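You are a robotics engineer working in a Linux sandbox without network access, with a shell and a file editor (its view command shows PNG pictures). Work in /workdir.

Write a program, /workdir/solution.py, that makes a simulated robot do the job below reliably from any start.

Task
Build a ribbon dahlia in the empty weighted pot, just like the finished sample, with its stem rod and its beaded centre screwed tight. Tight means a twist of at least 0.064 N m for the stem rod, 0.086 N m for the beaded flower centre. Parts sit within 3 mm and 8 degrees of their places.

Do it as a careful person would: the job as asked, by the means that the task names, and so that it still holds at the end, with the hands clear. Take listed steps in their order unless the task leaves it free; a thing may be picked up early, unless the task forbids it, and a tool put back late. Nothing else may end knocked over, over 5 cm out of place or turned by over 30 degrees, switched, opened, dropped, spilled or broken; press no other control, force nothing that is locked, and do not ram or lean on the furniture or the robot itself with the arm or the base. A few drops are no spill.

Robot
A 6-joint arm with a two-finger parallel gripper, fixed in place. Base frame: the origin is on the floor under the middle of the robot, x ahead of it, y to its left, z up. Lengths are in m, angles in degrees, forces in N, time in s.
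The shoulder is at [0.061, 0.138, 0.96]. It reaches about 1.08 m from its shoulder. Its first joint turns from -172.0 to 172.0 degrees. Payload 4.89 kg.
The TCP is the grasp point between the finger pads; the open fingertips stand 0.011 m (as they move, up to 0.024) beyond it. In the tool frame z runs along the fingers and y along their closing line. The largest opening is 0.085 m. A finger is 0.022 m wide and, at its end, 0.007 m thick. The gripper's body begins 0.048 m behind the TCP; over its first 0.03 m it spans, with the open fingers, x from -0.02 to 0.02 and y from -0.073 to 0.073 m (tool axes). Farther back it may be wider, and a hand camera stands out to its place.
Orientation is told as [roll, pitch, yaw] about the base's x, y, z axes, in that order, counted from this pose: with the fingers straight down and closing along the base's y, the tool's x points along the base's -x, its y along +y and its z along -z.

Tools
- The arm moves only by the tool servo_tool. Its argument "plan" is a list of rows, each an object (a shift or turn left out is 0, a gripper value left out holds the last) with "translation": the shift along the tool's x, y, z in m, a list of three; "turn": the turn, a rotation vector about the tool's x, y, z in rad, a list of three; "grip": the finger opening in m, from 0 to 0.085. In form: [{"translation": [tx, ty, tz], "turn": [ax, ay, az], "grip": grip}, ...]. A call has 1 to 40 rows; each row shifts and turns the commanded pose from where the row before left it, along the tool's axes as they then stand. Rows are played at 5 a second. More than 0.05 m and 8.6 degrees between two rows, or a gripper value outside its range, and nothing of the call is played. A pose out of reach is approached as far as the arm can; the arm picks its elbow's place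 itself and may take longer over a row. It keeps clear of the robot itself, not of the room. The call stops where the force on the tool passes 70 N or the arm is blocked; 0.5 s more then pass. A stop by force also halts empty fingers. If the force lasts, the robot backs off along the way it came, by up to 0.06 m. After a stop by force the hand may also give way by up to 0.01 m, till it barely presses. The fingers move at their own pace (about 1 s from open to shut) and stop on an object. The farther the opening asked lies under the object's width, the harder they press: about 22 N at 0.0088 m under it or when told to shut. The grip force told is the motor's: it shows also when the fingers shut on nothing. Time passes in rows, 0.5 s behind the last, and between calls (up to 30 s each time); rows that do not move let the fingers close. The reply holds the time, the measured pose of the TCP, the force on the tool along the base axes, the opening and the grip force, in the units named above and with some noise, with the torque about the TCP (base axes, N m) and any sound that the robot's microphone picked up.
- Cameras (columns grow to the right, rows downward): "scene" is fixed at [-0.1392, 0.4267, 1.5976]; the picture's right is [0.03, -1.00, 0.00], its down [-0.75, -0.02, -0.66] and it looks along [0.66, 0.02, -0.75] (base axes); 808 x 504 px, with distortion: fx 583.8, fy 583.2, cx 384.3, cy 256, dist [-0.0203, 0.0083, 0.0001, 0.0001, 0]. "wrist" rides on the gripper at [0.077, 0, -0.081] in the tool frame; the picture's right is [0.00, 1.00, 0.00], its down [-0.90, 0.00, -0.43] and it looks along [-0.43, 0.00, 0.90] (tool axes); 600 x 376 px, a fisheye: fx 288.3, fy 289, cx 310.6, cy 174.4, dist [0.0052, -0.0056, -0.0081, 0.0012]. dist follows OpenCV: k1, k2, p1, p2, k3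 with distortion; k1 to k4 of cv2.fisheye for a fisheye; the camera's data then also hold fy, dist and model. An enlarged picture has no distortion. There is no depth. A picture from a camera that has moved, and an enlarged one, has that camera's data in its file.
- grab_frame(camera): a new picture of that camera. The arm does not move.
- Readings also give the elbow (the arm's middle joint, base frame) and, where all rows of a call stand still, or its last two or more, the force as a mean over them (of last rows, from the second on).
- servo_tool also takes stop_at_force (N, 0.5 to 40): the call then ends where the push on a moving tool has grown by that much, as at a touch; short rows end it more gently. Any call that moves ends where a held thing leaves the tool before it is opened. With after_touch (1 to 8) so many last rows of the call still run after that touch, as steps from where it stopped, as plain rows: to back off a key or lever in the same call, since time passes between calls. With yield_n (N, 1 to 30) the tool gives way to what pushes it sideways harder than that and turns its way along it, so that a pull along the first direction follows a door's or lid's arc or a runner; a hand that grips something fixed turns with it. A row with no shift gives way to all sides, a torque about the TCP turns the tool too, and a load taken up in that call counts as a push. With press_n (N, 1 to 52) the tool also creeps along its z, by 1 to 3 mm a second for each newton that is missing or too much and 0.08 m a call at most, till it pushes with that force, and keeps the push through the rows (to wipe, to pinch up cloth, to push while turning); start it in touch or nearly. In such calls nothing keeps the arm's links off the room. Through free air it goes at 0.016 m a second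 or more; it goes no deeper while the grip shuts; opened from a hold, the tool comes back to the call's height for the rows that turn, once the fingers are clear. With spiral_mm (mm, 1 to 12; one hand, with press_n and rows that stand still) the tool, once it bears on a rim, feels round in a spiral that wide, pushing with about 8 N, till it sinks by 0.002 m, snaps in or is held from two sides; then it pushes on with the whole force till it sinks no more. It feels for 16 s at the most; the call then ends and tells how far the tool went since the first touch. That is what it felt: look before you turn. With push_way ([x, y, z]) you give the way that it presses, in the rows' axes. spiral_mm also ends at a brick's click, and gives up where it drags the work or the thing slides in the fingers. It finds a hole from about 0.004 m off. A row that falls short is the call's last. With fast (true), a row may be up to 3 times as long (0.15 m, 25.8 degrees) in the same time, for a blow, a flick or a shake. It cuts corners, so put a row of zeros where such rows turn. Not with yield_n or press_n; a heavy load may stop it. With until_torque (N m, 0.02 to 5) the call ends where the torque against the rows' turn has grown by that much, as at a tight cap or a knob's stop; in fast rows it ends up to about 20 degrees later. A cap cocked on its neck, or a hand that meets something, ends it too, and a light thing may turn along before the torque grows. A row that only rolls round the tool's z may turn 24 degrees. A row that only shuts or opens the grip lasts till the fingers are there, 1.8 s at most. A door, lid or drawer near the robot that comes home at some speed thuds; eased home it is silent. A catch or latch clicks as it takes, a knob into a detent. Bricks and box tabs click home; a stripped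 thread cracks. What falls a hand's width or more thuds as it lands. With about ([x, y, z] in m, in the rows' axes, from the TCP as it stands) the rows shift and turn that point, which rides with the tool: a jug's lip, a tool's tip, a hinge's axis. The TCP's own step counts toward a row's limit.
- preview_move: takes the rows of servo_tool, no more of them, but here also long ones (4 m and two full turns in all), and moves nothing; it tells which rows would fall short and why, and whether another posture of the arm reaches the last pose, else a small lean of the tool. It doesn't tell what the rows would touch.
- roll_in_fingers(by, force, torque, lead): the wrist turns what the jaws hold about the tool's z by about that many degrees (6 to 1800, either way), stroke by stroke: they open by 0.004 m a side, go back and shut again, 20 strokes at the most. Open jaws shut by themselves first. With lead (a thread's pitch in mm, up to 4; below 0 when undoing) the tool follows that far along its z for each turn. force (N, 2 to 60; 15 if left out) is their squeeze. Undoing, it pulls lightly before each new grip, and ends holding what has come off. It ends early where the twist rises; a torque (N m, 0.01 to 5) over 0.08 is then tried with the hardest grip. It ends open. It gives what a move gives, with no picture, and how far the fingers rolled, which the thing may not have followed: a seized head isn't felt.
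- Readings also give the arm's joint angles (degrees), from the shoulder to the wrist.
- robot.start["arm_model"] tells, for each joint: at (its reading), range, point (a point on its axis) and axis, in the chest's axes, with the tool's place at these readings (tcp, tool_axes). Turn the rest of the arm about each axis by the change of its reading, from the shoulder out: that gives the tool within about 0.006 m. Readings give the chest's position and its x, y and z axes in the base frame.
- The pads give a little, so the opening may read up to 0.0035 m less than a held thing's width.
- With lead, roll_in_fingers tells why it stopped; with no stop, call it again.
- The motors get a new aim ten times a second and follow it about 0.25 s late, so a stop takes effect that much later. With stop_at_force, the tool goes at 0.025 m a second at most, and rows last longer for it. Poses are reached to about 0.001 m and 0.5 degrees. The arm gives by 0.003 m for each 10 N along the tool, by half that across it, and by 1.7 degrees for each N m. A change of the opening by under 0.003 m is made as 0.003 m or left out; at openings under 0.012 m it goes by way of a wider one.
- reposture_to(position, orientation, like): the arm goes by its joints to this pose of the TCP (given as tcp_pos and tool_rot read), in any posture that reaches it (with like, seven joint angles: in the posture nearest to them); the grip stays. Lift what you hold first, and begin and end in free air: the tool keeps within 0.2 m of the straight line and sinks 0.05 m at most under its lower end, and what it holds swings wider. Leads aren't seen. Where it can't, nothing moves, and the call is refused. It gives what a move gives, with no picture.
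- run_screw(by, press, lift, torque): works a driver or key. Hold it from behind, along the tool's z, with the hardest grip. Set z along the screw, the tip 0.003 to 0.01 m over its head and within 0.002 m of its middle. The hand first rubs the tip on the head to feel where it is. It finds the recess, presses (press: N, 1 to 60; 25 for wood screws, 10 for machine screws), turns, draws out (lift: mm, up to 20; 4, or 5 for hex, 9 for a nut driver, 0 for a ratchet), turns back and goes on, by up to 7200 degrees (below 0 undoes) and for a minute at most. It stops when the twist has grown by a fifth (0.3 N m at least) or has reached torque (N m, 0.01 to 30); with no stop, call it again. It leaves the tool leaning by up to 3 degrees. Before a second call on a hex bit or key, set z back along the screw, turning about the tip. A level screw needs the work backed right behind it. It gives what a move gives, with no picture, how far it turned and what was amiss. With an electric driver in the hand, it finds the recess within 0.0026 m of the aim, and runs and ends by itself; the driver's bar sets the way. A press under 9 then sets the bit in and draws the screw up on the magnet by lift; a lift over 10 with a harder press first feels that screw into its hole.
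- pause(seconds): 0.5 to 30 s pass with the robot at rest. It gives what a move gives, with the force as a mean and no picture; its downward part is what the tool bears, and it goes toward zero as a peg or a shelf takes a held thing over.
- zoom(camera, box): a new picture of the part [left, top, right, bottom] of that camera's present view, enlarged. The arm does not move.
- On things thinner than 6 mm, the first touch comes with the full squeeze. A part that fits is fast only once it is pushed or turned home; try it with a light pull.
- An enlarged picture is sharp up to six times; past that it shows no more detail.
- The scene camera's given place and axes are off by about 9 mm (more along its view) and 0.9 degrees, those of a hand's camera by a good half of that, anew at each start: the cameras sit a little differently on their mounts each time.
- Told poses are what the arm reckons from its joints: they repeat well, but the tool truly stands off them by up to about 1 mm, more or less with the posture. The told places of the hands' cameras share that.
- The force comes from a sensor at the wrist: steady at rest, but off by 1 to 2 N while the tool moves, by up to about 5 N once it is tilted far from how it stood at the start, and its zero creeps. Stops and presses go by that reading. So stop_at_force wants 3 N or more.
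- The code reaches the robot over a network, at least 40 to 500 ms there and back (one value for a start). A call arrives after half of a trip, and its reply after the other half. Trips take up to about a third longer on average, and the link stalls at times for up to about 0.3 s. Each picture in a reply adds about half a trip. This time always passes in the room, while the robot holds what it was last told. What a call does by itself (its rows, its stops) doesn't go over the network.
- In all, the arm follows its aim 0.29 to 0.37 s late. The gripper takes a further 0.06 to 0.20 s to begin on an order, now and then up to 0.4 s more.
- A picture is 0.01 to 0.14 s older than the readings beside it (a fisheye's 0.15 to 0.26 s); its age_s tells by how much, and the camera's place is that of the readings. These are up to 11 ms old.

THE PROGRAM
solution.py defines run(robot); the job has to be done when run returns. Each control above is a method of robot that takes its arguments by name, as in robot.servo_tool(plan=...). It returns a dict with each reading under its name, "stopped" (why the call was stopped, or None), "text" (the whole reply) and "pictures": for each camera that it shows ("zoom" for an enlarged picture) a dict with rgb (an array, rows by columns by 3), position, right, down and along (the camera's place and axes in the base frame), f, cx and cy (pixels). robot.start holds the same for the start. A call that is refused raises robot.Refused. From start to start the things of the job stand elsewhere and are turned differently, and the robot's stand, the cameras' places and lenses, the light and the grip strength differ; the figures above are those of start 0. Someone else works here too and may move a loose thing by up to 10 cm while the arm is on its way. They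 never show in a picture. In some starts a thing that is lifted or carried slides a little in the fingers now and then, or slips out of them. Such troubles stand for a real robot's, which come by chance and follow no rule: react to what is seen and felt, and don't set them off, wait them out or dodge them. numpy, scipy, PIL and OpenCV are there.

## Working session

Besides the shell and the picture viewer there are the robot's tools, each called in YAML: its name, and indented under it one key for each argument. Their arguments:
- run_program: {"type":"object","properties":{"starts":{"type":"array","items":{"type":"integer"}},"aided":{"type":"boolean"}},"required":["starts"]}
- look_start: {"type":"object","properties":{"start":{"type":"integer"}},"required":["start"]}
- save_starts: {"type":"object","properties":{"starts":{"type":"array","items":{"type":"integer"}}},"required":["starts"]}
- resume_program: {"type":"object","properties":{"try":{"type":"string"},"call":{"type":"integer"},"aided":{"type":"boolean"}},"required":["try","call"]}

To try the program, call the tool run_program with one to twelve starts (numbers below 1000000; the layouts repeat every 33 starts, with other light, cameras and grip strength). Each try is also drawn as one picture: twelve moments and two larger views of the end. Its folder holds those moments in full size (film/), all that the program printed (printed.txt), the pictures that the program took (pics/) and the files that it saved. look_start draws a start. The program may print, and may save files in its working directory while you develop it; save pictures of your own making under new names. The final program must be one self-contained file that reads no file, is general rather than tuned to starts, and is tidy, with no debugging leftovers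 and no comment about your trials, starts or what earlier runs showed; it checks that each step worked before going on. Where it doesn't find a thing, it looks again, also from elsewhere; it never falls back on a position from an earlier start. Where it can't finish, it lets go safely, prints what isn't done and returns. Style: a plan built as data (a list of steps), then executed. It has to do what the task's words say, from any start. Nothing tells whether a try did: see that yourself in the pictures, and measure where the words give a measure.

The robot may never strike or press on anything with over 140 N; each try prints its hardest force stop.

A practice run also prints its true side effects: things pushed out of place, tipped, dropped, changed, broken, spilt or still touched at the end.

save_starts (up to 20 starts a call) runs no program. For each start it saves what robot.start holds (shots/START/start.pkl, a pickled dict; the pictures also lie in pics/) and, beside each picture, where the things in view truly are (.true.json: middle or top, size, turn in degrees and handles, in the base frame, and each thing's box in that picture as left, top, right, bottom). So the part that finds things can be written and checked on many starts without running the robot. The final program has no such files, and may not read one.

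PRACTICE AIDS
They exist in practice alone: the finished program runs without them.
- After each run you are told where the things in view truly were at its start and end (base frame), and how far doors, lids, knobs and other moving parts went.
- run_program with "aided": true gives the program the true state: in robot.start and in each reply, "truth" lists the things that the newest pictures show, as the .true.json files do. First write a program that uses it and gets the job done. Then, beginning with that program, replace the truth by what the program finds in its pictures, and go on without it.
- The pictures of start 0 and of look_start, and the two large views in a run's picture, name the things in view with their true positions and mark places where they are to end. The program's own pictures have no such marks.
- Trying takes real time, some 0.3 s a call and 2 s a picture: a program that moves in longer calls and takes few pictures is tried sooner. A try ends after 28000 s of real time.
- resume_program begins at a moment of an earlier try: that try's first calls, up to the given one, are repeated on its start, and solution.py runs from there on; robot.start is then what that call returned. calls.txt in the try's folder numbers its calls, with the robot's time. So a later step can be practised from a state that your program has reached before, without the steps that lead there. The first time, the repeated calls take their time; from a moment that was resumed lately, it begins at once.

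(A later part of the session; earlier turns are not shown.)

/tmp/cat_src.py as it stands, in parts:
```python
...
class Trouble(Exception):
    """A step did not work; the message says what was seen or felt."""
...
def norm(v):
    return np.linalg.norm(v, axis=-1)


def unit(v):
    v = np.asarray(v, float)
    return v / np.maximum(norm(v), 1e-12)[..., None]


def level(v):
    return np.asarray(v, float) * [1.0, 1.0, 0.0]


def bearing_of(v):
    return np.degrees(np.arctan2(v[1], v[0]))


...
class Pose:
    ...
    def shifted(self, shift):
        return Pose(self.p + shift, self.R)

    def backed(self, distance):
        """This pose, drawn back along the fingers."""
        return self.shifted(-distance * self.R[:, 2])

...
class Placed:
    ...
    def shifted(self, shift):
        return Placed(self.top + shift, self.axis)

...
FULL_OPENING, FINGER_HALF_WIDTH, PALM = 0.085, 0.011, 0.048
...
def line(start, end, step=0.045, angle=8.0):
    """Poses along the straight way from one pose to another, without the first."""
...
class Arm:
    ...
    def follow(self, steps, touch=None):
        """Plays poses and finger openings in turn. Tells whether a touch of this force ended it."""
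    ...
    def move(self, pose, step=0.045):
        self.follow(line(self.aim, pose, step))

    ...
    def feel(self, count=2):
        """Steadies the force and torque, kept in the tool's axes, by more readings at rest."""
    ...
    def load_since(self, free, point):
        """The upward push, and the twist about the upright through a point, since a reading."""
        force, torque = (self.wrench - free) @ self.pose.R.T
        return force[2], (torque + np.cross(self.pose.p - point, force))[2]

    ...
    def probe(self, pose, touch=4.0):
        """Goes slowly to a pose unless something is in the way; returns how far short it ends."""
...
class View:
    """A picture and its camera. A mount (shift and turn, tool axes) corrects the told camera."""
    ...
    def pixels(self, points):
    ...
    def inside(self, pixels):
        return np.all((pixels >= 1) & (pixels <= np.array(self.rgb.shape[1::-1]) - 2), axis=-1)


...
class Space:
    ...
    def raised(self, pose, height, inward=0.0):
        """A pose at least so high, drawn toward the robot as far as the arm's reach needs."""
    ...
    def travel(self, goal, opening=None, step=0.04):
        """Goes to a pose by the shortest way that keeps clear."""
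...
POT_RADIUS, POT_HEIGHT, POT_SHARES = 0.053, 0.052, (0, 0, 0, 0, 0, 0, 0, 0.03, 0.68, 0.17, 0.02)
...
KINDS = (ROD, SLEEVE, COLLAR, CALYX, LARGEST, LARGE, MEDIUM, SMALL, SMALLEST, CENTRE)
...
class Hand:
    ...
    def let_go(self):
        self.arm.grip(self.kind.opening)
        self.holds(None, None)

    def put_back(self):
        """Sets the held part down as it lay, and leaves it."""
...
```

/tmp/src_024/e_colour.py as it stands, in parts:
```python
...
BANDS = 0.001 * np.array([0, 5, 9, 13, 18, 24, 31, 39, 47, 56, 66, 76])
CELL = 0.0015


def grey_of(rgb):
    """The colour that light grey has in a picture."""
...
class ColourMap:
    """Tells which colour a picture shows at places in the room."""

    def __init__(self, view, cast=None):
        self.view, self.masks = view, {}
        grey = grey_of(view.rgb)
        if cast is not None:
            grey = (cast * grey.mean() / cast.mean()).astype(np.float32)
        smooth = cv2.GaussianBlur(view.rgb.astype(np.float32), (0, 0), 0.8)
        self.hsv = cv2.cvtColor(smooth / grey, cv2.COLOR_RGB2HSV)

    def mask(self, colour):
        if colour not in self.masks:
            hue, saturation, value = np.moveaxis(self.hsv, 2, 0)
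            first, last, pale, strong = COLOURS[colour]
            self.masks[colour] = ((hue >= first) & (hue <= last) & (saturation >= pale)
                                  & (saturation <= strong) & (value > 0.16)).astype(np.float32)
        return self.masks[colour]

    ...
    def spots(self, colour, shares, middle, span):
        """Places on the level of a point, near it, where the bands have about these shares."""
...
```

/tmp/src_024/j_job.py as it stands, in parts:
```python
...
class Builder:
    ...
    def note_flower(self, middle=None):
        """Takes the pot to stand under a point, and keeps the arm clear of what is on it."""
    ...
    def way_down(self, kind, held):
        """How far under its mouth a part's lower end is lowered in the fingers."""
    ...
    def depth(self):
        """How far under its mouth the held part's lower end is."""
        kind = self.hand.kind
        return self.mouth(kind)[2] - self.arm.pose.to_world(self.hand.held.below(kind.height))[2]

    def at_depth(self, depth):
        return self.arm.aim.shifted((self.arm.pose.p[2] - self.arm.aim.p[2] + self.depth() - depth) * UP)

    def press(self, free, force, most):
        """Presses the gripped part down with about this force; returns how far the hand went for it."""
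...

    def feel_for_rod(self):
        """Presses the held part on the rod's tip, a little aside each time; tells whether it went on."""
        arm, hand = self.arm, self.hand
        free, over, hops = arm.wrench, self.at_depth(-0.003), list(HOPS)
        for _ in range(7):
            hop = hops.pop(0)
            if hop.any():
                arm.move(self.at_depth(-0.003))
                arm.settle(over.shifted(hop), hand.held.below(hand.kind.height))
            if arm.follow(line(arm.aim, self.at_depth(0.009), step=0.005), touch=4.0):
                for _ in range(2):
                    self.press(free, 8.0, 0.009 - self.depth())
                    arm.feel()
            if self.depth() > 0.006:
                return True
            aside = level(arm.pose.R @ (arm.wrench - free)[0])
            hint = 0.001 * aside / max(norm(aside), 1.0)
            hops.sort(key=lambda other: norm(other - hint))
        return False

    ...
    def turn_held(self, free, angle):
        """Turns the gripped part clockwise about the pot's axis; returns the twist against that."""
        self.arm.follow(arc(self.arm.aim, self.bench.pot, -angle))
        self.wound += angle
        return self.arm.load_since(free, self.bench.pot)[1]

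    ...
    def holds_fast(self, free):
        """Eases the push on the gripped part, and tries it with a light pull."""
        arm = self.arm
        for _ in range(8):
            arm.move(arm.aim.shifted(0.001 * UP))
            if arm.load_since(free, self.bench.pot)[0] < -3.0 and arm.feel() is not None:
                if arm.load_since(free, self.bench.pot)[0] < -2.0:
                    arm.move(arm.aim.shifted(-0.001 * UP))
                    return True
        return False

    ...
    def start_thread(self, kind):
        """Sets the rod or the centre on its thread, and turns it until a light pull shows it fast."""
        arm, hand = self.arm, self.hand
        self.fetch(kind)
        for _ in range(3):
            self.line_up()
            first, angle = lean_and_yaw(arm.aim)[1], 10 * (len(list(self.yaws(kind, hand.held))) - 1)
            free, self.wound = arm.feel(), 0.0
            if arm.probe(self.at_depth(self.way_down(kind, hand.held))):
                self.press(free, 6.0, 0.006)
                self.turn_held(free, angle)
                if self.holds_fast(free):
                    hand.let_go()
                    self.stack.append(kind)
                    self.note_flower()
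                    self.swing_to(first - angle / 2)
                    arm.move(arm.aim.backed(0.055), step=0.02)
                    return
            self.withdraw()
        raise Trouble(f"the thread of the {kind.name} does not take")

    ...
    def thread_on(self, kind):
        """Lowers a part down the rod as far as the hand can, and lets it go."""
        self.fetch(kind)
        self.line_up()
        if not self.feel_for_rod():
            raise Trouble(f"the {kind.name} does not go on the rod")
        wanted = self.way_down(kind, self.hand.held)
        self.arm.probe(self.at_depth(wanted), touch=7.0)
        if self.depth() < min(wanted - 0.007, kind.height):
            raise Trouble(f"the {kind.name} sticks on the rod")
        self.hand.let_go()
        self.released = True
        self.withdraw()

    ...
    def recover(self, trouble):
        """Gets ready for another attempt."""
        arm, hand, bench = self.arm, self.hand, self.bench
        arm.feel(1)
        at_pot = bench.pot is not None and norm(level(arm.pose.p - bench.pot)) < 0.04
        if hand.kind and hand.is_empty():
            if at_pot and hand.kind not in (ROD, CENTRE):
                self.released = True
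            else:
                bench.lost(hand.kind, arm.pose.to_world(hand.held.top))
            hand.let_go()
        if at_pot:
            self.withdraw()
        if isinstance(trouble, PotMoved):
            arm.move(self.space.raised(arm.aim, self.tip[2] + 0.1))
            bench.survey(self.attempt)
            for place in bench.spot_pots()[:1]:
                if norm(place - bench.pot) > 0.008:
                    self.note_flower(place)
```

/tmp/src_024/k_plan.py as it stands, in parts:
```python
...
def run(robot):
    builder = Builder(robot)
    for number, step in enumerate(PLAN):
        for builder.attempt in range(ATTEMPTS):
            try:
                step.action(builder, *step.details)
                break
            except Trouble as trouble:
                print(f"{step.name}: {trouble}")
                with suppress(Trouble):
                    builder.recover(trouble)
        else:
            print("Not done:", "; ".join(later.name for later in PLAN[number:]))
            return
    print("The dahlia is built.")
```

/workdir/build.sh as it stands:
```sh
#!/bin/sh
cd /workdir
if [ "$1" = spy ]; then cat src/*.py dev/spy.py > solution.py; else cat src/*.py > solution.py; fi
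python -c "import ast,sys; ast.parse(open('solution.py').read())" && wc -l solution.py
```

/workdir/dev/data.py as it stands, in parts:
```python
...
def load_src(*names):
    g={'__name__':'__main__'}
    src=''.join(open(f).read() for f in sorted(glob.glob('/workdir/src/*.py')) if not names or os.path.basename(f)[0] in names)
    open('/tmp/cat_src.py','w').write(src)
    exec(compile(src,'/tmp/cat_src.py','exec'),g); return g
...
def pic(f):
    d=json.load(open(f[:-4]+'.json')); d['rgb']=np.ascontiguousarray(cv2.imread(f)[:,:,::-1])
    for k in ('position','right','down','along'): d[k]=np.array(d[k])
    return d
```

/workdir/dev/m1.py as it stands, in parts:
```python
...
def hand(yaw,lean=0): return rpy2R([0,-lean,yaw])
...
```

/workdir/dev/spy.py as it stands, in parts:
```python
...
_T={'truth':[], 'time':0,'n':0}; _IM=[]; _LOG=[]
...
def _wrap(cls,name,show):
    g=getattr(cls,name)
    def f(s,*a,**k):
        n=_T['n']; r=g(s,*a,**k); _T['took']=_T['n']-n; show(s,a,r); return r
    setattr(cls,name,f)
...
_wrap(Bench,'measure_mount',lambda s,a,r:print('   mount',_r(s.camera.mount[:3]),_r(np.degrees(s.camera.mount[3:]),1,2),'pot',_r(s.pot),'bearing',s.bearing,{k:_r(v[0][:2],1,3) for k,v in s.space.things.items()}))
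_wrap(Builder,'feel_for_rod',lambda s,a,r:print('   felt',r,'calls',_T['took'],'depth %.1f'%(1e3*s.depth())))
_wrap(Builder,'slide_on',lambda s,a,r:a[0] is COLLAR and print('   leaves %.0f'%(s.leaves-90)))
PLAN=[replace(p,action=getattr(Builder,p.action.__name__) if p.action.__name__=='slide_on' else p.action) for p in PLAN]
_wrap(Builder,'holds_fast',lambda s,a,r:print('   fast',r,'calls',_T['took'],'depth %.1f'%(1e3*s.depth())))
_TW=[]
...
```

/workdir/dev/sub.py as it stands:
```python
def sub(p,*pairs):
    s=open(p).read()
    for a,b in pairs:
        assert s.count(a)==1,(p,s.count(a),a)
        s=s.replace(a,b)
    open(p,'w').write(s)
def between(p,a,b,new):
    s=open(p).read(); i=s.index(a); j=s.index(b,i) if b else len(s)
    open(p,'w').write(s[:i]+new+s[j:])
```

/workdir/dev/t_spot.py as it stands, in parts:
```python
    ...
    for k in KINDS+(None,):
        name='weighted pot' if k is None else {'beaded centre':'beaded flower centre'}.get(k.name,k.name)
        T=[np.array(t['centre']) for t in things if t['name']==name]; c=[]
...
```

```bash
cd /workdir; python - <<'E'
import sys; sys.path.insert(0,'dev')
from sub import *
sub('src/e_colour.py',
('''        self.hsv = cv2.cvtColor(smooth / grey, cv2.COLOR_RGB2HSV)
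''','''        clipped = (smooth > 247) & (smooth.min(axis=2, keepdims=True) < 238)
        self.readings = [cv2.cvtColor(np.where(clipped, gain * smooth, smooth) / grey, cv2.COLOR_RGB2HSV)
                         for gain in (1.0, 1.12, 1.25)]
'''),
('''            hue, saturation, value = np.moveaxis(self.hsv, 2, 0)
''','''            hue, saturation, value = np.moveaxis(self.readings, 3, 0)
'''),
('''(value > 0.16)).astype(np.float32)''','''(value > 0.16)).any(axis=0).astype(np.float32)'''),
('''    """Tells which colour a picture shows at places in the room."""
''','''    """Tells which colour a picture shows at places in the room; a clipped channel may be brighter than it reads."""
'''))
E
cat > dev/t_clip.py <<'E'
from data import *
g=load_src(); globals().update({k:v for k,v in g.items() if not k.startswith('__')})
T={}
for f in ('scene','wrist'):
    for i,t in enumerate(json.load(open(f'/workdir/shots/9/pics/000_{f}.true.json'))['things']): T[(t['name'],tuple(t['centre']))]=t
for name in ('018_wrist','040_wrist','007_wrist','008_zoom','010_wrist','011_zoom'):
    v=View(pic(f'/workdir/runs/024_start207/pics/{name}.png')); c=ColourMap(v); out=[]
    for t in T.values():
        p=np.array(t['centre']); k=[k for k in KINDS if k.name==t['name'].replace('flower ','')]
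        if t['name']=='weighted pot': col,sh,z='clay',POT_SHARES,0.812
        elif k: col,sh,z=k[0].colour,k[0].shares,0.789
        else: continue
        p[2]=z
        if not v.inside(v.pixels(p)): continue
        s=[m for m,q in c.spots(col,sh,p,0.1) if norm(q-p)<0.025]
        out.append('%s %s'%(t['name'][:9],'%.2f'%min(s) if s else '--'))
    print(name,out)
v=View(pic('/workdir/runs/024_start207/pics/011_zoom.png')); c=ColourMap(v)
cv2.imwrite('/workdir/view/a.png',np.hstack([cv2.resize(x,(400,400)) for x in [v.rgb[:,:,::-1]]+[np.dstack([255*c.mask(k)]*3).astype(np.uint8) for k in ('clay','beige','board')]]))
E
cd dev; python t_clip.py; sed -i 's/(1.0, 1.12, 1.25)/(1.0,)/' ../src/e_colour.py; cp ../view/a.png /tmp/a.png; python t_clip.py; sed -i 's/in (1.0,)\]/in (1.0, 1.12, 1.25)]/' ../src/e_colour.py; cp /tmp/a.png ../view/a.png; grep -n gain ../src/e_colour.py
```

```text
018_wrist ['weighted  0.31', 'stem slee 0.08', 'leaf coll 0.10', 'stem slee 0.08', 'leaf coll 0.11', 'calyx 0.23', 'large pet 0.16', 'medium pe 0.39', 'small pet 0.36', 'smallest  --', 'stem rod 0.09', 'beaded fl 0.17']
040_wrist ['weighted  0.38', 'stem slee 0.09', 'leaf coll 0.10', 'stem slee 0.07', 'leaf coll 0.10', 'calyx 0.15', 'large pet 0.19', 'medium pe 0.51', 'small pet 0.44', 'smallest  --', 'stem rod 0.05', 'beaded fl 0.18']
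007_wrist ['weighted  --', 'stem slee 0.27', 'leaf coll 0.09', 'stem slee 0.41', 'leaf coll 0.09', 'calyx 0.10', 'largest p 0.22', 'large pet 0.30', 'medium pe --', 'small pet --', 'smallest  --', 'stem rod --', 'beaded fl --']
008_zoom ['weighted  0.17', 'stem slee 0.16', 'leaf coll 0.08', 'stem slee 0.16', 'leaf coll 0.08', 'calyx 0.08', 'large pet 0.13', 'medium pe 0.51', 'small pet 0.20', 'smallest  --', 'stem rod 0.08', 'beaded fl 0.46']
010_wrist ['weighted  0.41', 'stem slee 0.31', 'leaf coll 0.09', 'stem slee 0.32', 'leaf coll 0.10', 'calyx 0.10', 'largest p 0.08', 'large pet 0.12', 'medium pe --', 'small pet --', 'smallest  --', 'stem rod --', 'beaded fl --']
011_zoom ['weighted  0.03', 'stem slee 0.07', 'calyx 0.08', 'largest p 0.04', 'large pet 0.06', 'medium pe --', 'smallest  --']
018_wrist ['weighted  --', 'stem slee 0.08', 'leaf coll 0.10', 'stem slee 0.08', 'leaf coll 0.11', 'calyx 0.25', 'large pet 0.21', 'medium pe --', 'small pet --', 'smallest  --', 'stem rod 0.09', 'beaded fl 0.17']
040_wrist ['weighted  --', 'stem slee 0.09', 'leaf coll 0.10', 'stem slee 0.07', 'leaf coll 0.11', 'calyx 0.16', 'large pet 0.25', 'medium pe --', 'small pet --', 'smallest  --', 'stem rod 0.05', 'beaded fl 0.18']
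007_wrist ['weighted  --', 'stem slee 0.33', 'leaf coll 0.09', 'stem slee 0.41', 'leaf coll 0.08', 'calyx 0.10', 'largest p 0.31', 'large pet 0.39', 'medium pe --', 'small pet --', 'smallest  --', 'stem rod --', 'beaded fl --']
008_zoom ['weighted  0.40', 'stem slee 0.16', 'leaf coll 0.08', 'stem slee 0.16', 'leaf coll 0.08', 'calyx 0.08', 'large pet 0.15', 'medium pe --', 'small pet 0.43', 'smallest  --', 'stem rod 0.08', 'beaded fl 0.46']
010_wrist ['weighted  --', 'stem slee 0.31', 'leaf coll 0.10', 'stem slee 0.33', 'leaf coll 0.10', 'calyx 0.08', 'largest p 0.18', 'large pet 0.23', 'medium pe --', 'small pet --', 'smallest  --', 'stem rod --', 'beaded fl --']
011_zoom ['weighted  0.29', 'stem slee 0.07', 'calyx 0.08', 'largest p 0.07', 'large pet 0.10', 'medium pe --', 'smallest  --']
31:        self.readings = [cv2.cvtColor(np.where(clipped, gain * smooth, smooth) / grey, cv2.COLOR_RGB2HSV)
32:                         for gain in (1.0, 1.12, 1.25)]
```

View /workdir/view/a.png

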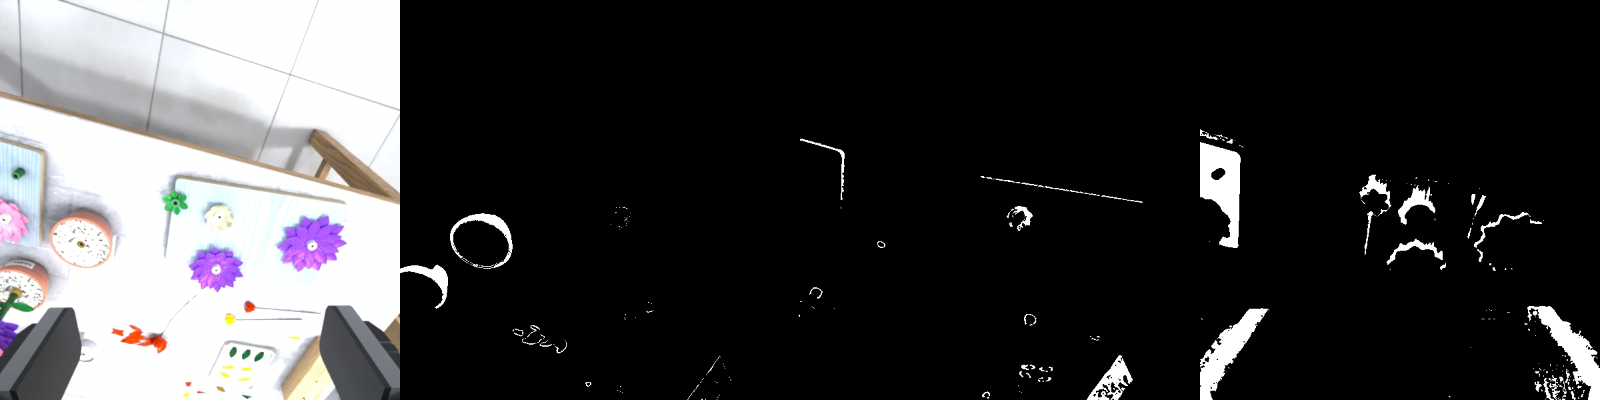

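```bash
cd /workdir; python - <<'E'
import sys; sys.path.insert(0,'dev')
from sub import *
between('src/e_colour.py','        clipped = (smooth','    def mask','''        clipped = (smooth > 247) & (smooth.min(axis=2, keepdims=True) < 244)
        self.readings = [cv2.cvtColor(np.where(clipped, gains * smooth, smooth) / grey, cv2.COLOR_RGB2HSV)
                         for gains in OVEREXPOSURES]

''')
sub('src/e_colour.py',
('''CELL = 0.0015
''','''CELL = 0.0015
# How much brighter than they read the clipped channels of a pale, warm colour may be.
OVEREXPOSURES = np.float32([(1, 1, 1), (1.15, 1, 1), (1.3, 1.22, 1.05)])
'''),('; a clipped channel may be brighter than it reads',''))

sub('src/j_job.py',
('''    def feel_for_rod(self):
''','''    def side_push(self, free):
        return level(self.arm.pose.R @ (self.arm.wrench - free)[0])

    def ease(self, free):
        """Gives way to the rod, a millimetre at a time, until it no longer pushes the held part aside."""
        arm, before = self.arm, np.zeros(3)
        for _ in range(5):
            arm.feel()
            aside = self.side_push(free)
            if norm(aside) < 0.7 or aside @ before < 0:
                break
            arm.move(arm.aim.shifted(0.001 * unit(aside)))
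            before = aside

    def feel_for_rod(self, free):
'''),
('free, over, hops = arm.wrench, self.at_depth','over, hops = self.at_depth'),
('''            aside = level(arm.pose.R @ (arm.wrench - free)[0])
''','''            aside = self.side_push(free)
'''),
('''        if not self.feel_for_rod():
            raise Trouble(f"the {kind.name} does not go on the rod")
        wanted = self.way_down(kind, self.hand.held)
        self.arm.probe(self.at_depth(wanted), touch=7.0)
''','''        free = self.arm.feel()
        if not self.feel_for_rod(free):
            raise Trouble(f"the {kind.name} does not go on the rod")
        wanted = self.way_down(kind, self.hand.held)
        for _ in range(3):
            self.ease(free)
            if self.arm.probe(self.at_depth(wanted), touch=7.0) < 0.003:
                break
'''),
('''        self.hand.let_go()
        self.released = True
''','''        self.ease(free)
        self.hand.let_go()
        self.released = True
'''),
('''            if arm.load_since(free, self.bench.pot)[0] < -3.0 and arm.feel() is not None:
                if''','''            if arm.load_since(free, self.bench.pot)[0] < -3.0:
                arm.feel()
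                if'''),
('''                self.press(free, 6.0, 0.006)
                self.turn_held(free, angle)
''','''                with suppress(Trouble):
                    self.press(free, 6.0, 0.006)
                    self.turn_held(free, angle)
'''),
('''        arm.feel(1)
        at_pot =''','''        arm.feel(1)
        if not hand.kind and arm.opening == 0.0:
            arm.follow([min(FULL_OPENING, arm.width + 0.01), *line(arm.aim, arm.aim.backed(0.055), step=0.02)])
        at_pot ='''),
('''                if norm(place - bench.pot) > 0.008:
                    self.note_flower(place)
''','''                if norm(place - bench.pot) > 0.008:
                    self.note_flower(place)

    def give_up(self):
        """Puts back what the fingers hold, and takes the hand clear."""
        if self.hand.kind:
            with suppress(Trouble):
                self.hand.put_back()
        with suppress(Trouble):
            self.space.travel(self.space.raised(self.arm.aim, self.bench.height + 0.35, 0.1))
'''))
sub('src/k_plan.py',('''        else:
            print("Not done:"''','''        else:
            builder.give_up()
            print("Not done:"'''))
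sub('dev/spy.py',("_wrap(Builder,'holds_fast'","""_SP=[]
_wrap(Builder,'side_push',lambda s,a,r:_SP.append('%.1f@%.0f'%(norm(r),bearing_of(r))))
def _eased(s,a,r): print('   eased d%.0f'%(1e3*s.depth()),' '.join(_SP)); _SP.clear()
_wrap(Builder,'ease',_eased)
_wrap(Builder,'holds_fast'"""),
("'calls',_T['took'],'depth %.1f'%(1e3*s.depth())))\n_wrap(Builder,'slide_on'","'calls',_T['took'],'depth %.1f'%(1e3*s.depth()),_SP.pop(0) if _SP else '',_SP.clear() or ''))\n_wrap(Builder,'slide_on'"))
E
cd dev; python t_clip.py; cd ..; ./build.sh spy
```

```text
018_wrist ['weighted  0.32', 'stem slee 0.36', 'leaf coll --', 'stem slee 0.27', 'leaf coll --', 'calyx 0.21', 'large pet 0.18', 'medium pe 0.10', 'small pet 0.11', 'smallest  0.47', 'stem rod 0.09', 'beaded fl 0.13']
040_wrist ['weighted  0.38', 'stem slee --', 'leaf coll --', 'stem slee --', 'leaf coll --', 'calyx 0.15', 'large pet 0.22', 'medium pe 0.12', 'small pet 0.08', 'smallest  0.55', 'stem rod 0.05', 'beaded fl 0.13']
007_wrist ['weighted  --', 'stem slee 0.39', 'leaf coll 0.22', 'stem slee 0.33', 'leaf coll --', 'calyx 0.12', 'largest p 0.27', 'large pet 0.33', 'medium pe 0.42', 'small pet 0.18', 'smallest  --', 'stem rod --', 'beaded fl 0.16']
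008_zoom ['weighted  0.18', 'stem slee 0.16', 'leaf coll 0.08', 'stem slee 0.16', 'leaf coll 0.08', 'calyx 0.24', 'large pet 0.15', 'medium pe 0.16', 'small pet 0.11', 'smallest  0.44', 'stem rod 0.08', 'beaded fl 0.05']
010_wrist ['weighted  0.42', 'stem slee 0.46', 'leaf coll --', 'stem slee --', 'leaf coll --', 'calyx 0.13', 'largest p 0.15', 'large pet 0.20', 'medium pe 0.36', 'small pet 0.18', 'smallest  --', 'stem rod --', 'beaded fl 0.12']
011_zoom ['weighted  0.07', 'stem slee 0.17', 'calyx 0.15', 'largest p 0.06', 'large pet 0.09', 'medium pe 0.22', 'smallest  0.45']
1799 solution.py
```

```bash
cd /workdir; python - <<'E'
import sys; sys.path.insert(0,'dev')
from sub import *
sub('src/e_colour.py',('clipped = (smooth > 247) & (smooth.min','clipped = (smooth > 247) & (smooth[..., :1] > 247) & (smooth.min'))
E
cd dev; python t_clip.py; cd ..; ./build.sh spy
```

```text
018_wrist ['weighted  0.32', 'stem slee 0.08', 'leaf coll 0.10', 'stem slee 0.08', 'leaf coll 0.11', 'calyx 0.25', 'large pet 0.21', 'medium pe 0.10', 'small pet 0.11', 'smallest  0.47', 'stem rod 0.09', 'beaded fl 0.13']
040_wrist ['weighted  0.38', 'stem slee 0.09', 'leaf coll 0.10', 'stem slee 0.07', 'leaf coll 0.11', 'calyx 0.16', 'large pet 0.25', 'medium pe 0.12', 'small pet 0.08', 'smallest  0.55', 'stem rod 0.05', 'beaded fl 0.13']
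007_wrist ['weighted  --', 'stem slee 0.33', 'leaf coll 0.09', 'stem slee 0.41', 'leaf coll 0.08', 'calyx 0.10', 'largest p 0.31', 'large pet 0.39', 'medium pe 0.42', 'small pet 0.18', 'smallest  --', 'stem rod --', 'beaded fl 0.16']
008_zoom ['weighted  0.18', 'stem slee 0.16', 'leaf coll 0.08', 'stem slee 0.16', 'leaf coll 0.08', 'calyx 0.08', 'large pet 0.15', 'medium pe 0.16', 'small pet 0.11', 'smallest  0.44', 'stem rod 0.08', 'beaded fl 0.05']
010_wrist ['weighted  0.42', 'stem slee 0.31', 'leaf coll 0.10', 'stem slee 0.33', 'leaf coll 0.10', 'calyx 0.08', 'largest p 0.18', 'large pet 0.23', 'medium pe 0.36', 'small pet 0.18', 'smallest  --', 'stem rod --', 'beaded fl 0.12']
011_zoom ['weighted  0.07', 'stem slee 0.07', 'calyx 0.08', 'largest p 0.07', 'large pet 0.10', 'medium pe 0.22', 'smallest  0.45']
1799 solution.py
```

run_program:
  starts: [207,203,223,217,232,238,246,250,258,260,261,255]
  aided: true

```text
start 207: the program ran to its end; ended at 2085 s after 1087 calls; force stops 0; side effects: none; picture: runs/030_start207/film.png
truly, at the start (base frame, m): weighted pot middle [0.666, 0.648, 0.786], turned -47.0 degrees; stem sleeve middle [0.676, 0.501, 0.789], turned -47.0 degrees; leaf collar middle [0.764, 0.391, 0.785], turned -47.0 degrees; stem sleeve middle [0.711, 0.465, 0.789], turned -47.0 degrees; leaf collar middle [0.84, 0.38, 0.785], turned -47.0 degrees; calyx middle [0.484, 0.671, 0.785], turned -115.0 degrees; largest petal ring middle [0.31, 0.874, 0.785], turned -134.0 degrees; large petal ring middle [0.493, 0.834, 0.787], turned 29.0 degrees; medium petal ring middle [0.764, 0.547, 0.789], turned -47.0 degrees; small petal ring middle [0.852, 0.467, 0.79], turned -47.0 degrees; smallest petal ring middle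 [0.432, 0.734, 0.789], turned 61.0 degrees; stem rod middle [0.931, 0.397, 0.862], turned -47.0 degrees; beaded flower centre middle [0.84, 0.312, 0.792], turned -47.0 degrees
truly, at the end (base frame, m): weighted pot middle [0.665, 0.641, 0.786], turned -55.0 degrees; stem sleeve middle [0.665, 0.641, 0.837], turned -71.0 degrees; leaf collar middle [0.665, 0.641, 0.891], turned -160.0 degrees; leaf collar middle [0.665, 0.641, 0.855], turned 109.0 degrees; largest petal ring middle [0.665, 0.641, 0.92], turned 166.0 degrees; large petal ring middle [0.665, 0.641, 0.935], turned -19.0 degrees; medium petal ring middle [0.664, 0.639, 0.95], turned -100.0 degrees; small petal ring middle [0.665, 0.641, 0.965], turned -65.0 degrees; smallest petal ring middle [0.663, 0.641, 0.977], turned -171.0 degrees; stem rod middle [0.665, 0.641, 0.896], turned 50.0 degrees; beaded flower centre middle [0.665, 0.641, 0.993], turned -18.0 degrees; stem parts board middle [0.802, 0.447, 0.769], turned -47.0 degrees
c763 slide the smallest petal ring on the rod: no smallest petal ring is to be seen
c1087 The dahlia is built.

start 203: the program ran to its end; ended at 2015 s after 1026 calls; force stops 0; side effects: none; picture: runs/030_start203/film.png
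truly, at the start (base frame, m): weighted pot middle [0.662, 0.663, 0.786], turned -50.0 degrees; stem sleeve middle [0.663, 0.469, 0.789], turned -43.0 degrees; leaf collar middle [0.759, 0.366, 0.785], turned -43.0 degrees; stem sleeve middle [0.7, 0.435, 0.789], turned -43.0 degrees; leaf collar middle [0.836, 0.361, 0.785], turned -43.0 degrees; calyx middle [0.493, 0.639, 0.785], turned 45.0 degrees; largest petal ring middle [0.359, 0.914, 0.785], turned 21.0 degrees; large petal ring middle [0.556, 0.757, 0.787], turned 29.0 degrees; medium petal ring middle [0.747, 0.521, 0.789], turned -43.0 degrees; small petal ring middle [0.841, 0.448, 0.79], turned -43.0 degrees; smallest petal ring middle [0.4, 0.69, 0.789], turned 150.0 degrees; stem rod middle [0.925, 0.385, 0.862], turned -43.0 degrees; beaded flower centre middle [0.841, 0.293, 0.792], turned -43.0 degrees; stem parts board middle [0.793, 0.425, 0.769], turned -43.0 degrees
truly, at the end (base frame, m): weighted pot middle [0.667, 0.662, 0.786], turned -56.0 degrees; stem sleeve middle [0.667, 0.662, 0.837], turned -31.0 degrees; leaf collar middle [0.666, 0.662, 0.855], turned 135.0 degrees; leaf collar middle [0.667, 0.662, 0.891], turned -153.0 degrees; largest petal ring middle [0.667, 0.662, 0.92], turned -10.0 degrees; large petal ring middle [0.667, 0.662, 0.935], turned 12.0 degrees; medium petal ring middle [0.668, 0.661, 0.95], turned -38.0 degrees; small petal ring middle [0.667, 0.662, 0.965], turned -36.0 degrees; smallest petal ring middle [0.668, 0.661, 0.977], turned -41.0 degrees; stem rod middle [0.667, 0.662, 0.896], turned 45.0 degrees; beaded flower centre middle [0.667, 0.662, 0.993], turned -3.0 degrees; stem parts board middle [0.793, 0.425, 0.769], turned -43.0 degrees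; petal board middle [0.438, 0.785, 0.769], turned -45.0 degrees
c412 slide the leaf collar on the rod: the fingers closed to 0 mm, which is not the leaf collar
c1026 The dahlia is built.

start 223: the program did not end by itself; ended at 75 s after 34 calls; force stops 0; side effects: none; picture: runs/030_start223/film.png
truly, at the start (base frame, m): weighted pot middle [0.703, 0.623, 0.786], turned -41.0 degrees; stem sleeve middle [0.694, 0.431, 0.789], turned -43.0 degrees; leaf collar middle [0.789, 0.328, 0.785], turned -43.0 degrees; stem sleeve middle [0.731, 0.397, 0.789], turned -43.0 degrees; leaf collar middle [0.866, 0.322, 0.785], turned -43.0 degrees; calyx middle [0.516, 0.612, 0.785], turned -177.0 degrees; largest petal ring middle [0.336, 0.84, 0.785], turned 110.0 degrees; large petal ring middle [0.577, 0.711, 0.787], turned -135.0 degrees; medium petal ring middle [0.778, 0.483, 0.789], turned -43.0 degrees; small petal ring middle [0.872, 0.409, 0.79], turned -43.0 degrees; smallest petal ring middle [0.408, 0.683, 0.789], turned -128.0 degrees; stem rod middle [0.955, 0.345, 0.862], turned -43.0 degrees; beaded flower centre middle [0.87, 0.254, 0.792], turned -43.0 degrees; stem parts board middle [0.823, 0.386, 0.769], turned -43.0 degrees
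truly, at the end (base frame, m): weighted pot middle [0.703, 0.623, 0.786], turned -41.0 degrees; stem sleeve middle [0.694, 0.431, 0.789], turned -43.0 degrees; leaf collar middle [0.789, 0.328, 0.785], turned -43.0 degrees; stem sleeve middle [0.731, 0.397, 0.789], turned -43.0 degrees; leaf collar middle [0.866, 0.322, 0.785], turned -43.0 degrees; calyx middle [0.516, 0.612, 0.785], turned -177.0 degrees; largest petal ring middle [0.336, 0.84, 0.785], turned 110.0 degrees; large petal ring middle [0.577, 0.711, 0.787], turned -135.0 degrees; medium petal ring middle [0.778, 0.483, 0.789], turned -43.0 degrees; small petal ring middle [0.872, 0.409, 0.79], turned -43.0 degrees; smallest petal ring middle [0.408, 0.683, 0.789], turned -128.0 degrees; stem rod middle [0.955, 0.345, 0.862], turned -43.0 degrees; beaded flower centre middle [0.87, 0.254, 0.792], turned -43.0 degrees; stem parts board middle [0.823, 0.386, 0.769], turned -43.0 degrees; sponge middle [1.008, 0.47, 0.776]; ribbon offcut middle [0.972, 0.55, 0.761], its own corners [[0.954, 0.546, 0.762], [0.971, 0.536, 0.762], [0.985, 0.557, 0.761], [0.978, 0.561, 0.761]], 100% lying open

start 217: the simulator could not run this start; take another

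start 232: the program ran to its end; ended at 1755 s after 919 calls; force stops 0; side effects: none; picture: runs/030_start232/film.png
truly, at the start (base frame, m): weighted pot middle [0.71, 0.586, 0.786], turned -41.0 degrees; stem sleeve middle [0.712, 0.412, 0.789], turned -45.0 degrees; leaf collar middle [0.804, 0.306, 0.785], turned -45.0 degrees; stem sleeve middle [0.748, 0.377, 0.789], turned -45.0 degrees; leaf collar middle [0.88, 0.298, 0.785], turned -45.0 degrees; calyx middle [0.47, 0.657, 0.785], turned 175.0 degrees; largest petal ring middle [0.449, 0.811, 0.785], turned -42.0 degrees; large petal ring middle [0.589, 0.731, 0.787], turned -112.0 degrees; medium petal ring middle [0.798, 0.461, 0.789], turned -45.0 degrees; small petal ring middle [0.889, 0.385, 0.79], turned -45.0 degrees; smallest petal ring middle [0.378, 0.697, 0.776], turned -167.0 degrees; stem rod middle [0.971, 0.318, 0.862], turned -45.0 degrees; beaded flower centre middle [0.883, 0.229, 0.792], turned -45.0 degrees; stem parts board middle [0.84, 0.363, 0.769], turned -45.0 degrees
truly, at the end (base frame, m): weighted pot middle [0.719, 0.587, 0.786], turned -50.0 degrees; leaf collar middle [0.72, 0.586, 0.891], turned -99.0 degrees; stem sleeve middle [0.72, 0.587, 0.837], turned -63.0 degrees; leaf collar middle [0.719, 0.587, 0.855], turned -9.0 degrees; largest petal ring middle [0.72, 0.586, 0.92], turned -93.0 degrees; large petal ring middle [0.72, 0.586, 0.935], turned -154.0 degrees; medium petal ring middle [0.72, 0.585, 0.95], turned -65.0 degrees; small petal ring middle [0.72, 0.586, 0.965], turned -66.0 degrees; smallest petal ring middle [0.721, 0.587, 0.977], turned 46.0 degrees; stem rod middle [0.719, 0.587, 0.896], turned 48.0 degrees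; beaded flower centre middle [0.719, 0.587, 0.993], turned -9.0 degrees; stem parts board middle [0.84, 0.363, 0.769], turned -45.0 degrees
c919 The dahlia is built.

start 238: the program ran to its end; ended at 1713 s after 957 calls; force stops 0; side effects: none; picture: runs/030_start238/film.png
truly, at the start (base frame, m): weighted pot middle [0.618, 0.687, 0.786], turned -46.0 degrees; stem sleeve middle [0.646, 0.514, 0.789], turned -46.0 degrees; leaf collar middle [0.735, 0.405, 0.785], turned -46.0 degrees; stem sleeve middle [0.681, 0.478, 0.789], turned -46.0 degrees; leaf collar middle [0.811, 0.395, 0.785], turned -46.0 degrees; calyx middle [0.34, 0.755, 0.785], turned 90.0 degrees; largest petal ring middle [0.327, 0.933, 0.785], turned -130.0 degrees; large petal ring middle [0.47, 0.797, 0.787], turned -42.0 degrees; medium petal ring middle [0.733, 0.561, 0.789], turned -46.0 degrees; small petal ring middle [0.822, 0.482, 0.79], turned -46.0 degrees; smallest petal ring middle [0.241, 0.815, 0.777], turned 178.0 degrees; stem rod middle [0.902, 0.413, 0.862], turned -46.0 degrees; beaded flower centre middle [0.812, 0.327, 0.792], turned -46.0 degrees
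truly, at the end (base frame, m): weighted pot middle [0.621, 0.689, 0.786], turned -62.0 degrees; leaf collar middle [0.621, 0.689, 0.855], turned 123.0 degrees; stem sleeve middle [0.621, 0.689, 0.837], turned -43.0 degrees; leaf collar middle [0.621, 0.689, 0.891], turned -157.0 degrees; largest petal ring middle [0.621, 0.689, 0.92], turned -176.0 degrees; large petal ring middle [0.621, 0.689, 0.935], turned -68.0 degrees; medium petal ring middle [0.622, 0.688, 0.95], turned -51.0 degrees; small petal ring middle [0.621, 0.689, 0.965], turned -43.0 degrees; smallest petal ring middle [0.622, 0.69, 0.977], turned 67.0 degrees; stem rod middle [0.621, 0.689, 0.896], turned 35.0 degrees; beaded flower centre middle [0.621, 0.689, 0.993], turned -5.0 degrees; stem parts board middle [0.772, 0.462, 0.769], turned -46.0 degrees
c427 slide the leaf collar on the rod: the arm cannot hold the leaf collar over the pot in this grip
c957 The dahlia is built.

start 246: the simulator could not run this start; take another

start 250: the program ran to its end; ended at 1649 s after 751 calls; force stops 0; side effects: none; picture: runs/030_start250/film.png
truly, at the start (base frame, m): weighted pot middle [0.577, 0.644, 0.786], turned -40.0 degrees; stem sleeve middle [0.581, 0.441, 0.789], turned -50.0 degrees; leaf collar middle [0.662, 0.327, 0.785], turned -50.0 degrees; stem sleeve middle [0.613, 0.403, 0.789], turned -50.0 degrees; leaf collar middle [0.738, 0.312, 0.785], turned -50.0 degrees; calyx middle [0.343, 0.581, 0.77], turned 61.0 degrees; largest petal ring middle [0.177, 0.826, 0.785], turned 42.0 degrees; large petal ring middle [0.411, 0.747, 0.787], turned 103.0 degrees; medium petal ring middle [0.671, 0.482, 0.789], turned -50.0 degrees; small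 petal ring middle [0.754, 0.398, 0.79], turned -50.0 degrees; smallest petal ring middle [0.257, 0.667, 0.778], turned 161.0 degrees; stem rod middle [0.829, 0.324, 0.862], turned -50.0 degrees; beaded flower centre middle [0.734, 0.243, 0.792], turned -50.0 degrees
truly, at the end (base frame, m): weighted pot middle [0.58, 0.645, 0.786], turned -44.0 degrees; leaf collar middle [0.58, 0.645, 0.891], turned 51.0 degrees; leaf collar middle [0.58, 0.645, 0.855], turned -47.0 degrees; largest petal ring middle [0.58, 0.645, 0.92], turned 12.0 degrees; large petal ring middle [0.58, 0.645, 0.935], turned 84.0 degrees; medium petal ring middle [0.581, 0.644, 0.95], turned -40.0 degrees; small petal ring middle [0.58, 0.645, 0.965], turned -29.0 degrees; smallest petal ring middle [0.58, 0.647, 0.977], turned 99.0 degrees; stem rod middle [0.58, 0.645, 0.896], turned 114.0 degrees; beaded flower centre middle [0.58, 0.645, 0.993], turned 103.0 degrees; stem parts board middle [0.703, 0.381, 0.769], turned -50.0 degrees
c314 !! [314 t702] stopped in row 5: the held thing left the tool; the commanded pose is now the measured one [] [0.6142, 0.4032, 0.8595] [0.2, -
c314 slide the stem sleeve on the rod: the arm did not get there (stopped in row 5: the held thing left the tool; the commanded pose is now the m
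c751 The dahlia is built.

start 258: the program ran to its end; ended at 1569 s after 855 calls; force stops 0; side effects: none; picture: runs/030_start258/film.png
truly, at the start (base frame, m): weighted pot middle [0.585, 0.578, 0.786], turned -67.0 degrees; stem sleeve middle [0.595, 0.409, 0.789], turned -42.0 degrees; leaf collar middle [0.692, 0.307, 0.785], turned -42.0 degrees; stem sleeve middle [0.632, 0.375, 0.789], turned -42.0 degrees; leaf collar middle [0.768, 0.302, 0.785], turned -42.0 degrees; calyx middle [0.38, 0.664, 0.785], turned -71.0 degrees; largest petal ring middle [0.235, 0.809, 0.783], turned -23.0 degrees; large petal ring middle [0.487, 0.691, 0.787], turned -47.0 degrees; medium petal ring middle [0.679, 0.462, 0.789], turned -42.0 degrees; small petal ring middle [0.773, 0.389, 0.79], turned -42.0 degrees; smallest petal ring middle [0.307, 0.624, 0.775], turned 51.0 degrees; stem rod middle [0.858, 0.326, 0.862], turned -42.0 degrees; beaded flower centre middle [0.774, 0.234, 0.792], turned -42.0 degrees; petal board middle [0.373, 0.717, 0.769], turned -49.0 degrees
truly, at the end (base frame, m): weighted pot middle [0.587, 0.579, 0.786], turned -70.0 degrees; stem sleeve middle [0.587, 0.579, 0.837], turned -25.0 degrees; leaf collar middle [0.587, 0.579, 0.891], turned 29.0 degrees; leaf collar middle [0.587, 0.579, 0.855], turned -65.0 degrees; largest petal ring middle [0.587, 0.579, 0.92], turned -115.0 degrees; large petal ring middle [0.587, 0.579, 0.935], turned -119.0 degrees; medium petal ring middle [0.588, 0.578, 0.95], turned -36.0 degrees; small petal ring middle [0.587, 0.579, 0.965], turned -33.0 degrees; smallest petal ring middle [0.588, 0.58, 0.977], turned 43.0 degrees; stem rod middle [0.587, 0.579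, 0.896], turned 119.0 degrees; beaded flower centre middle [0.587, 0.579, 0.993], turned 73.0 degrees; stem parts board middle [0.725, 0.366, 0.769], turned -42.0 degrees
c458 slide the large petal ring on the rod: the fingers closed to 0 mm, which is not the large petal ring
c855 The dahlia is built.

start 260: the program ran to its end; ended at 1634 s after 795 calls; force stops 0; side effects: none; picture: runs/030_start260/film.png
truly, at the start (base frame, m): weighted pot middle [0.633, 0.575, 0.786], turned -49.0 degrees; stem sleeve middle [0.686, 0.397, 0.789], turned -48.0 degrees; leaf collar middle [0.773, 0.287, 0.785], turned -48.0 degrees; stem sleeve middle [0.72, 0.361, 0.789], turned -48.0 degrees; leaf collar middle [0.849, 0.275, 0.785], turned -48.0 degrees; calyx middle [0.452, 0.832, 0.785], turned -15.0 degrees; largest petal ring middle [0.292, 0.798, 0.782], turned -55.0 degrees; large petal ring middle [0.547, 0.689, 0.787], turned -122.0 degrees; medium petal ring middle [0.774, 0.442, 0.789], turned -48.0 degrees; small petal ring middle [0.862, 0.361, 0.79], turned -48.0 degrees; smallest petal ring middle [0.422, 0.735, 0.789], turned -163.0 degrees; stem rod middle [0.94, 0.291, 0.862], turned -48.0 degrees; beaded flower centre middle [0.848, 0.206, 0.792], turned -48.0 degrees
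truly, at the end (base frame, m): weighted pot middle [0.632, 0.569, 0.786], turned -59.0 degrees; stem sleeve middle [0.632, 0.57, 0.873], turned -101.0 degrees; leaf collar middle [0.632, 0.569, 0.855], turned -111.0 degrees; stem sleeve middle [0.632, 0.57, 0.837], turned -105.0 degrees; leaf collar middle [0.632, 0.569, 0.891], turned -24.0 degrees; largest petal ring middle [0.632, 0.569, 0.92], turned 143.0 degrees; large petal ring middle [0.632, 0.569, 0.935], turned 164.0 degrees; medium petal ring middle [0.633, 0.568, 0.95], turned -77.0 degrees; small petal ring middle [0.632, 0.569, 0.965], turned -97.0 degrees; smallest petal ring middle [0.632, 0.571, 0.977], turned 109.0 degrees; stem rod middle [0.632, 0.569, 0.896], turned 109.0 degrees; beaded flower centre middle [0.632, 0.569, 0.993], turned 35.0 degrees; petal board middle [0.441, 0.719, 0.769], turned -41.0 degrees
c795 The dahlia is built.

start 261: the simulator could not run this start; take another

start 255: the simulator could not run this start; take another
```

```bash
cd /workdir; free -g | head -2; nproc; ls runs | tail -14; ls runs/030_start223; cat runs/030_start223/printed.txt runs/030_start223/log.txt | cut -c1-200; tail -3 runs/030_start223/calls.txt; python -c "
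import cv2; print(cv2.imread('runs/030_start207/pics/004_zoom.png').shape)"; df -h /workdir | tail -1; du -sh runs
```

```text
               total        used        free      shared  buff/cache   available
Mem:               3           0           3           0           0           3
2
024_start226
024_start228
030_start203
030_start207
030_start217
030_start223
030_start232
030_start238
030_start246
030_start250
030_start255
030_start258
030_start260
030_start261
calls.txt
film
film.png
log.txt
pics
printed.txt
solution.py
== find the empty pot (call 1, t 0) 
   mount [0.6, 4.9, -4.0] [0.33, 0.22, 0.81] pot [704.3, 621.8, 812.7] bearing 45.25 {'sample': [0.912, 0.645], 'rod': [0.954, 0.342], 'flower': [0.704, 0.622]}
== stand the stem rod in the pot (call 33, t 49) pot:-41.0
32 49.3 s servo_tool
33 49.5 s zoom
34 74.5 s servo_tool
(600, 600, 3)
/dev/vda        252G  4.3G   77G   6% /
2.4G	runs
```

```bash
cd /workdir; for s in 203 238 232; do echo "## $s"; grep -E '==|eased|felt|leaves|grasp|: ' runs/030_start$s/log.txt | awk '/== slide the stem sleeve/{p=1} /== set the/{p=0} p' | sed 's/slide the //; s/ on the rod//; s/(call.*)//' | tr '\n' ' ' | sed 's/== /\n/g; s/  */ /g' | cut -c1-260; echo; done
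```

```text
## 203

stem sleeve pot:-54.0 rod:50.0 grasp stem sleeve turned 0 lean 25 felt True calls 1 depth 8.1 eased d9 1.0@75 0.4@-63 eased d127 2.4@-138 0.3@-39 eased d127 0.2@104 eased d127 0.4@135 
leaf collar pot:-54.0 rod:50.0 grasp leaf collar turned -30 lean -25 felt True calls 9 depth 10.2 eased d10 1.3@-133 0.5@-131 eased d83 0.3@-129 leaves 140 
stem sleeve pot:-54.0 col:140.0 rod:50.0 grasp stem sleeve turned -20 lean 15 felt True calls 1 depth 8.3 eased d8 0.1@-117 eased d78 0.5@-41 
leaf collar pot:-54.0 col:140.0 rod:50.0 grasp leaf collar turned -50 lean -15 leaf collar: the fingers closed to 0 mm, which is not the leaf collar 
leaf collar pot:-54.0 col:140.0 rod:50.0 grasp leaf collar turned 100 lean 15 felt True calls 9 depth 9.8 eased d10 0.6@-95 eased d73 0.8@-147 1.5@-17 leaves -149 
calyx pot:-54.0 col:140.0 col:-148.0 rod:50.0 grasp calyx turned 0 lean -15 felt True calls 1 depth 7.0 eased d9 0.8@143 0.6@24 eased d70 2.1@-53 1.4@84 
largest petal ring pot:-54.0 col:140.0 col:-148.0 rod:50.0 grasp largest petal ring turned 0 lean 15 felt True calls 21 depth 11.4 0.2@123 eased d11 0.5@-19 eased d65 0.3@-38 
large petal ring pot:-54.0 col:140.0 col:-148.0 rod:50.0 grasp large petal ring turned 0 lean 15 felt True calls 12 depth 10.5 eased d10 1.7@173 1.5@145 0.4@164 eased d52 1.0@30 0.5@-156 
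medium petal ring pot:-54.0 col:140.0 col:-148.0 rod:50.0 grasp medium petal ring turned 0 lean 15 felt True calls 10 depth 11.1 eased d11 0.2@-153 eased d39 0.2@-76 
small petal ring pot:-54.0 col:140.0 col:-148.0 rod:50.0 grasp small petal ring turned 0 lean 15 felt True calls 11 depth 10.2 eased d10 1.3@-133 0.4@83 eased d27 0.6@15 
smallest petal ring pot:-54.0 col:140.0 col:-148.0 rod:50.0 grasp smallest petal ring turned 30 lean -15 felt True calls 10 depth 10.9 eased d11 1.9@126 0.9@109 0.5@32 eased d13 0.4@-111 

## 238

stem sleeve pot:-47.0 rod:50.0 grasp stem sleeve turned 0 lean 25 felt True calls 1 depth 8.7 eased d9 0.5@61 eased d127 0.5@72 eased d127 0.6@114 eased d127 0.5@90 
leaf collar pot:-47.0 rod:50.0 grasp leaf collar turned -40 lean -25 felt True calls 1 depth 9.3 eased d9 0.4@117 eased d80 0.1@-45 leaves 137 
stem sleeve pot:-47.0 col:138.0 rod:50.0 grasp stem sleeve turned 0 lean -10 felt True calls 10 depth 9.8 eased d10 1.4@-86 0.4@-97 eased d78 0.8@-123 1.8@17 
leaf collar pot:-47.0 col:138.0 rod:50.0 grasp leaf collar turned -50 lean -10 leaf collar: the arm cannot hold the leaf collar over the pot in this grip 
leaf collar pot:-47.0 col:138.0 rod:50.0 grasp leaf collar turned 110 lean 10 felt True calls 1 depth 8.3 eased d8 0.6@-171 eased d74 1.2@-178 1.3@-37 leaves -144 
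calyx pot:-47.0 col:138.0 col:-144.0 rod:50.0 grasp calyx turned 0 lean 10 felt True calls 1 depth 9.1 eased d9 0.6@-70 eased d71 0.1@-117 
largest petal ring pot:-47.0 col:138.0 col:-144.0 rod:50.0 grasp largest petal ring turned 10 lean 15 felt True calls 1 depth 8.3 eased d9 0.2@135 eased d65 0.3@-149 
large petal ring pot:-47.0 col:138.0 col:-144.0 rod:50.0 grasp large petal ring turned 0 lean 10 felt True calls 1 depth 8.7 eased d8 0.7@122 eased d52 0.1@-90 
medium petal ring pot:-47.0 col:138.0 col:-142.0 rod:50.0 grasp medium petal ring turned 0 lean 10 felt True calls 9 depth 9.7 eased d10 0.2@-27 eased d40 0.3@31 
small petal ring pot:-47.0 col:138.0 col:-142.0 rod:50.0 grasp small petal ring turned 0 lean 10 felt True calls 11 depth 10.0 eased d10 2.3@-110 2.0@-109 0.2@-124 eased d26 0.3@-59 
smallest petal ring pot:-47.0 col:138.0 col:-142.0 rod:50.0 grasp smallest petal ring turned -20 lean -25 felt True calls 1 depth 7.9 eased d8 0.8@-108 0.6@117 eased d14 0.3@-162 

## 232

stem sleeve pot:-44.0 rod:76.0 grasp stem sleeve turned 0 lean 25 felt True calls 1 depth 8.4 eased d8 0.2@45 eased d128 0.7@-8 0.7@4 eased d128 0.6@142 eased d128 0.2@127 
leaf collar pot:-44.0 rod:76.0 grasp leaf collar turned -30 lean 15 felt True calls 1 depth 8.9 eased d9 0.3@-169 eased d75 0.2@-135 leaves -162 
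stem sleeve pot:-44.0 col:19.0 rod:76.0 grasp stem sleeve turned 0 lean -10 felt True calls 1 depth 8.5 eased d9 0.2@-90 eased d77 0.3@-108 
leaf collar pot:-44.0 col:19.0 rod:76.0 grasp leaf collar turned -70 lean -15 felt True calls 9 depth 9.7 eased d10 0.2@146 eased d75 0.4@-164 leaves 109 
calyx pot:-44.0 col:-71.0 col:19.0 rod:76.0 grasp calyx turned 0 lean -10 felt True calls 1 depth 8.9 eased d9 0.2@-104 eased d72 1.5@-155 0.4@-166 
largest petal ring pot:-44.0 col:-71.0 col:19.0 rod:76.0 grasp largest petal ring turned 0 lean 10 felt True calls 1 depth 8.3 eased d8 0.3@0 eased d66 0.3@-39 
large petal ring pot:-44.0 col:-71.0 col:19.0 rod:76.0 grasp large petal ring turned 0 lean 10 felt True calls 1 depth 8.0 eased d8 0.2@-162 eased d52 0.2@-166 
medium petal ring pot:-44.0 col:-71.0 col:19.0 rod:76.0 grasp medium petal ring turned 0 lean 10 felt True calls 1 depth 8.7 eased d9 0.6@114 eased d39 0.6@141 
small petal ring pot:-44.0 col:-71.0 col:19.0 rod:76.0 grasp small petal ring turned 0 lean 10 felt True calls 1 depth 8.7 eased d9 0.4@34 eased d26 0.3@45 
smallest petal ring pot:-44.0 col:-71.0 col:19.0 rod:76.0 grasp smallest petal ring turned 0 lean -15 felt True calls 1 depth 8.5 eased d9 0.4@98 eased d14 0.3@79 
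```

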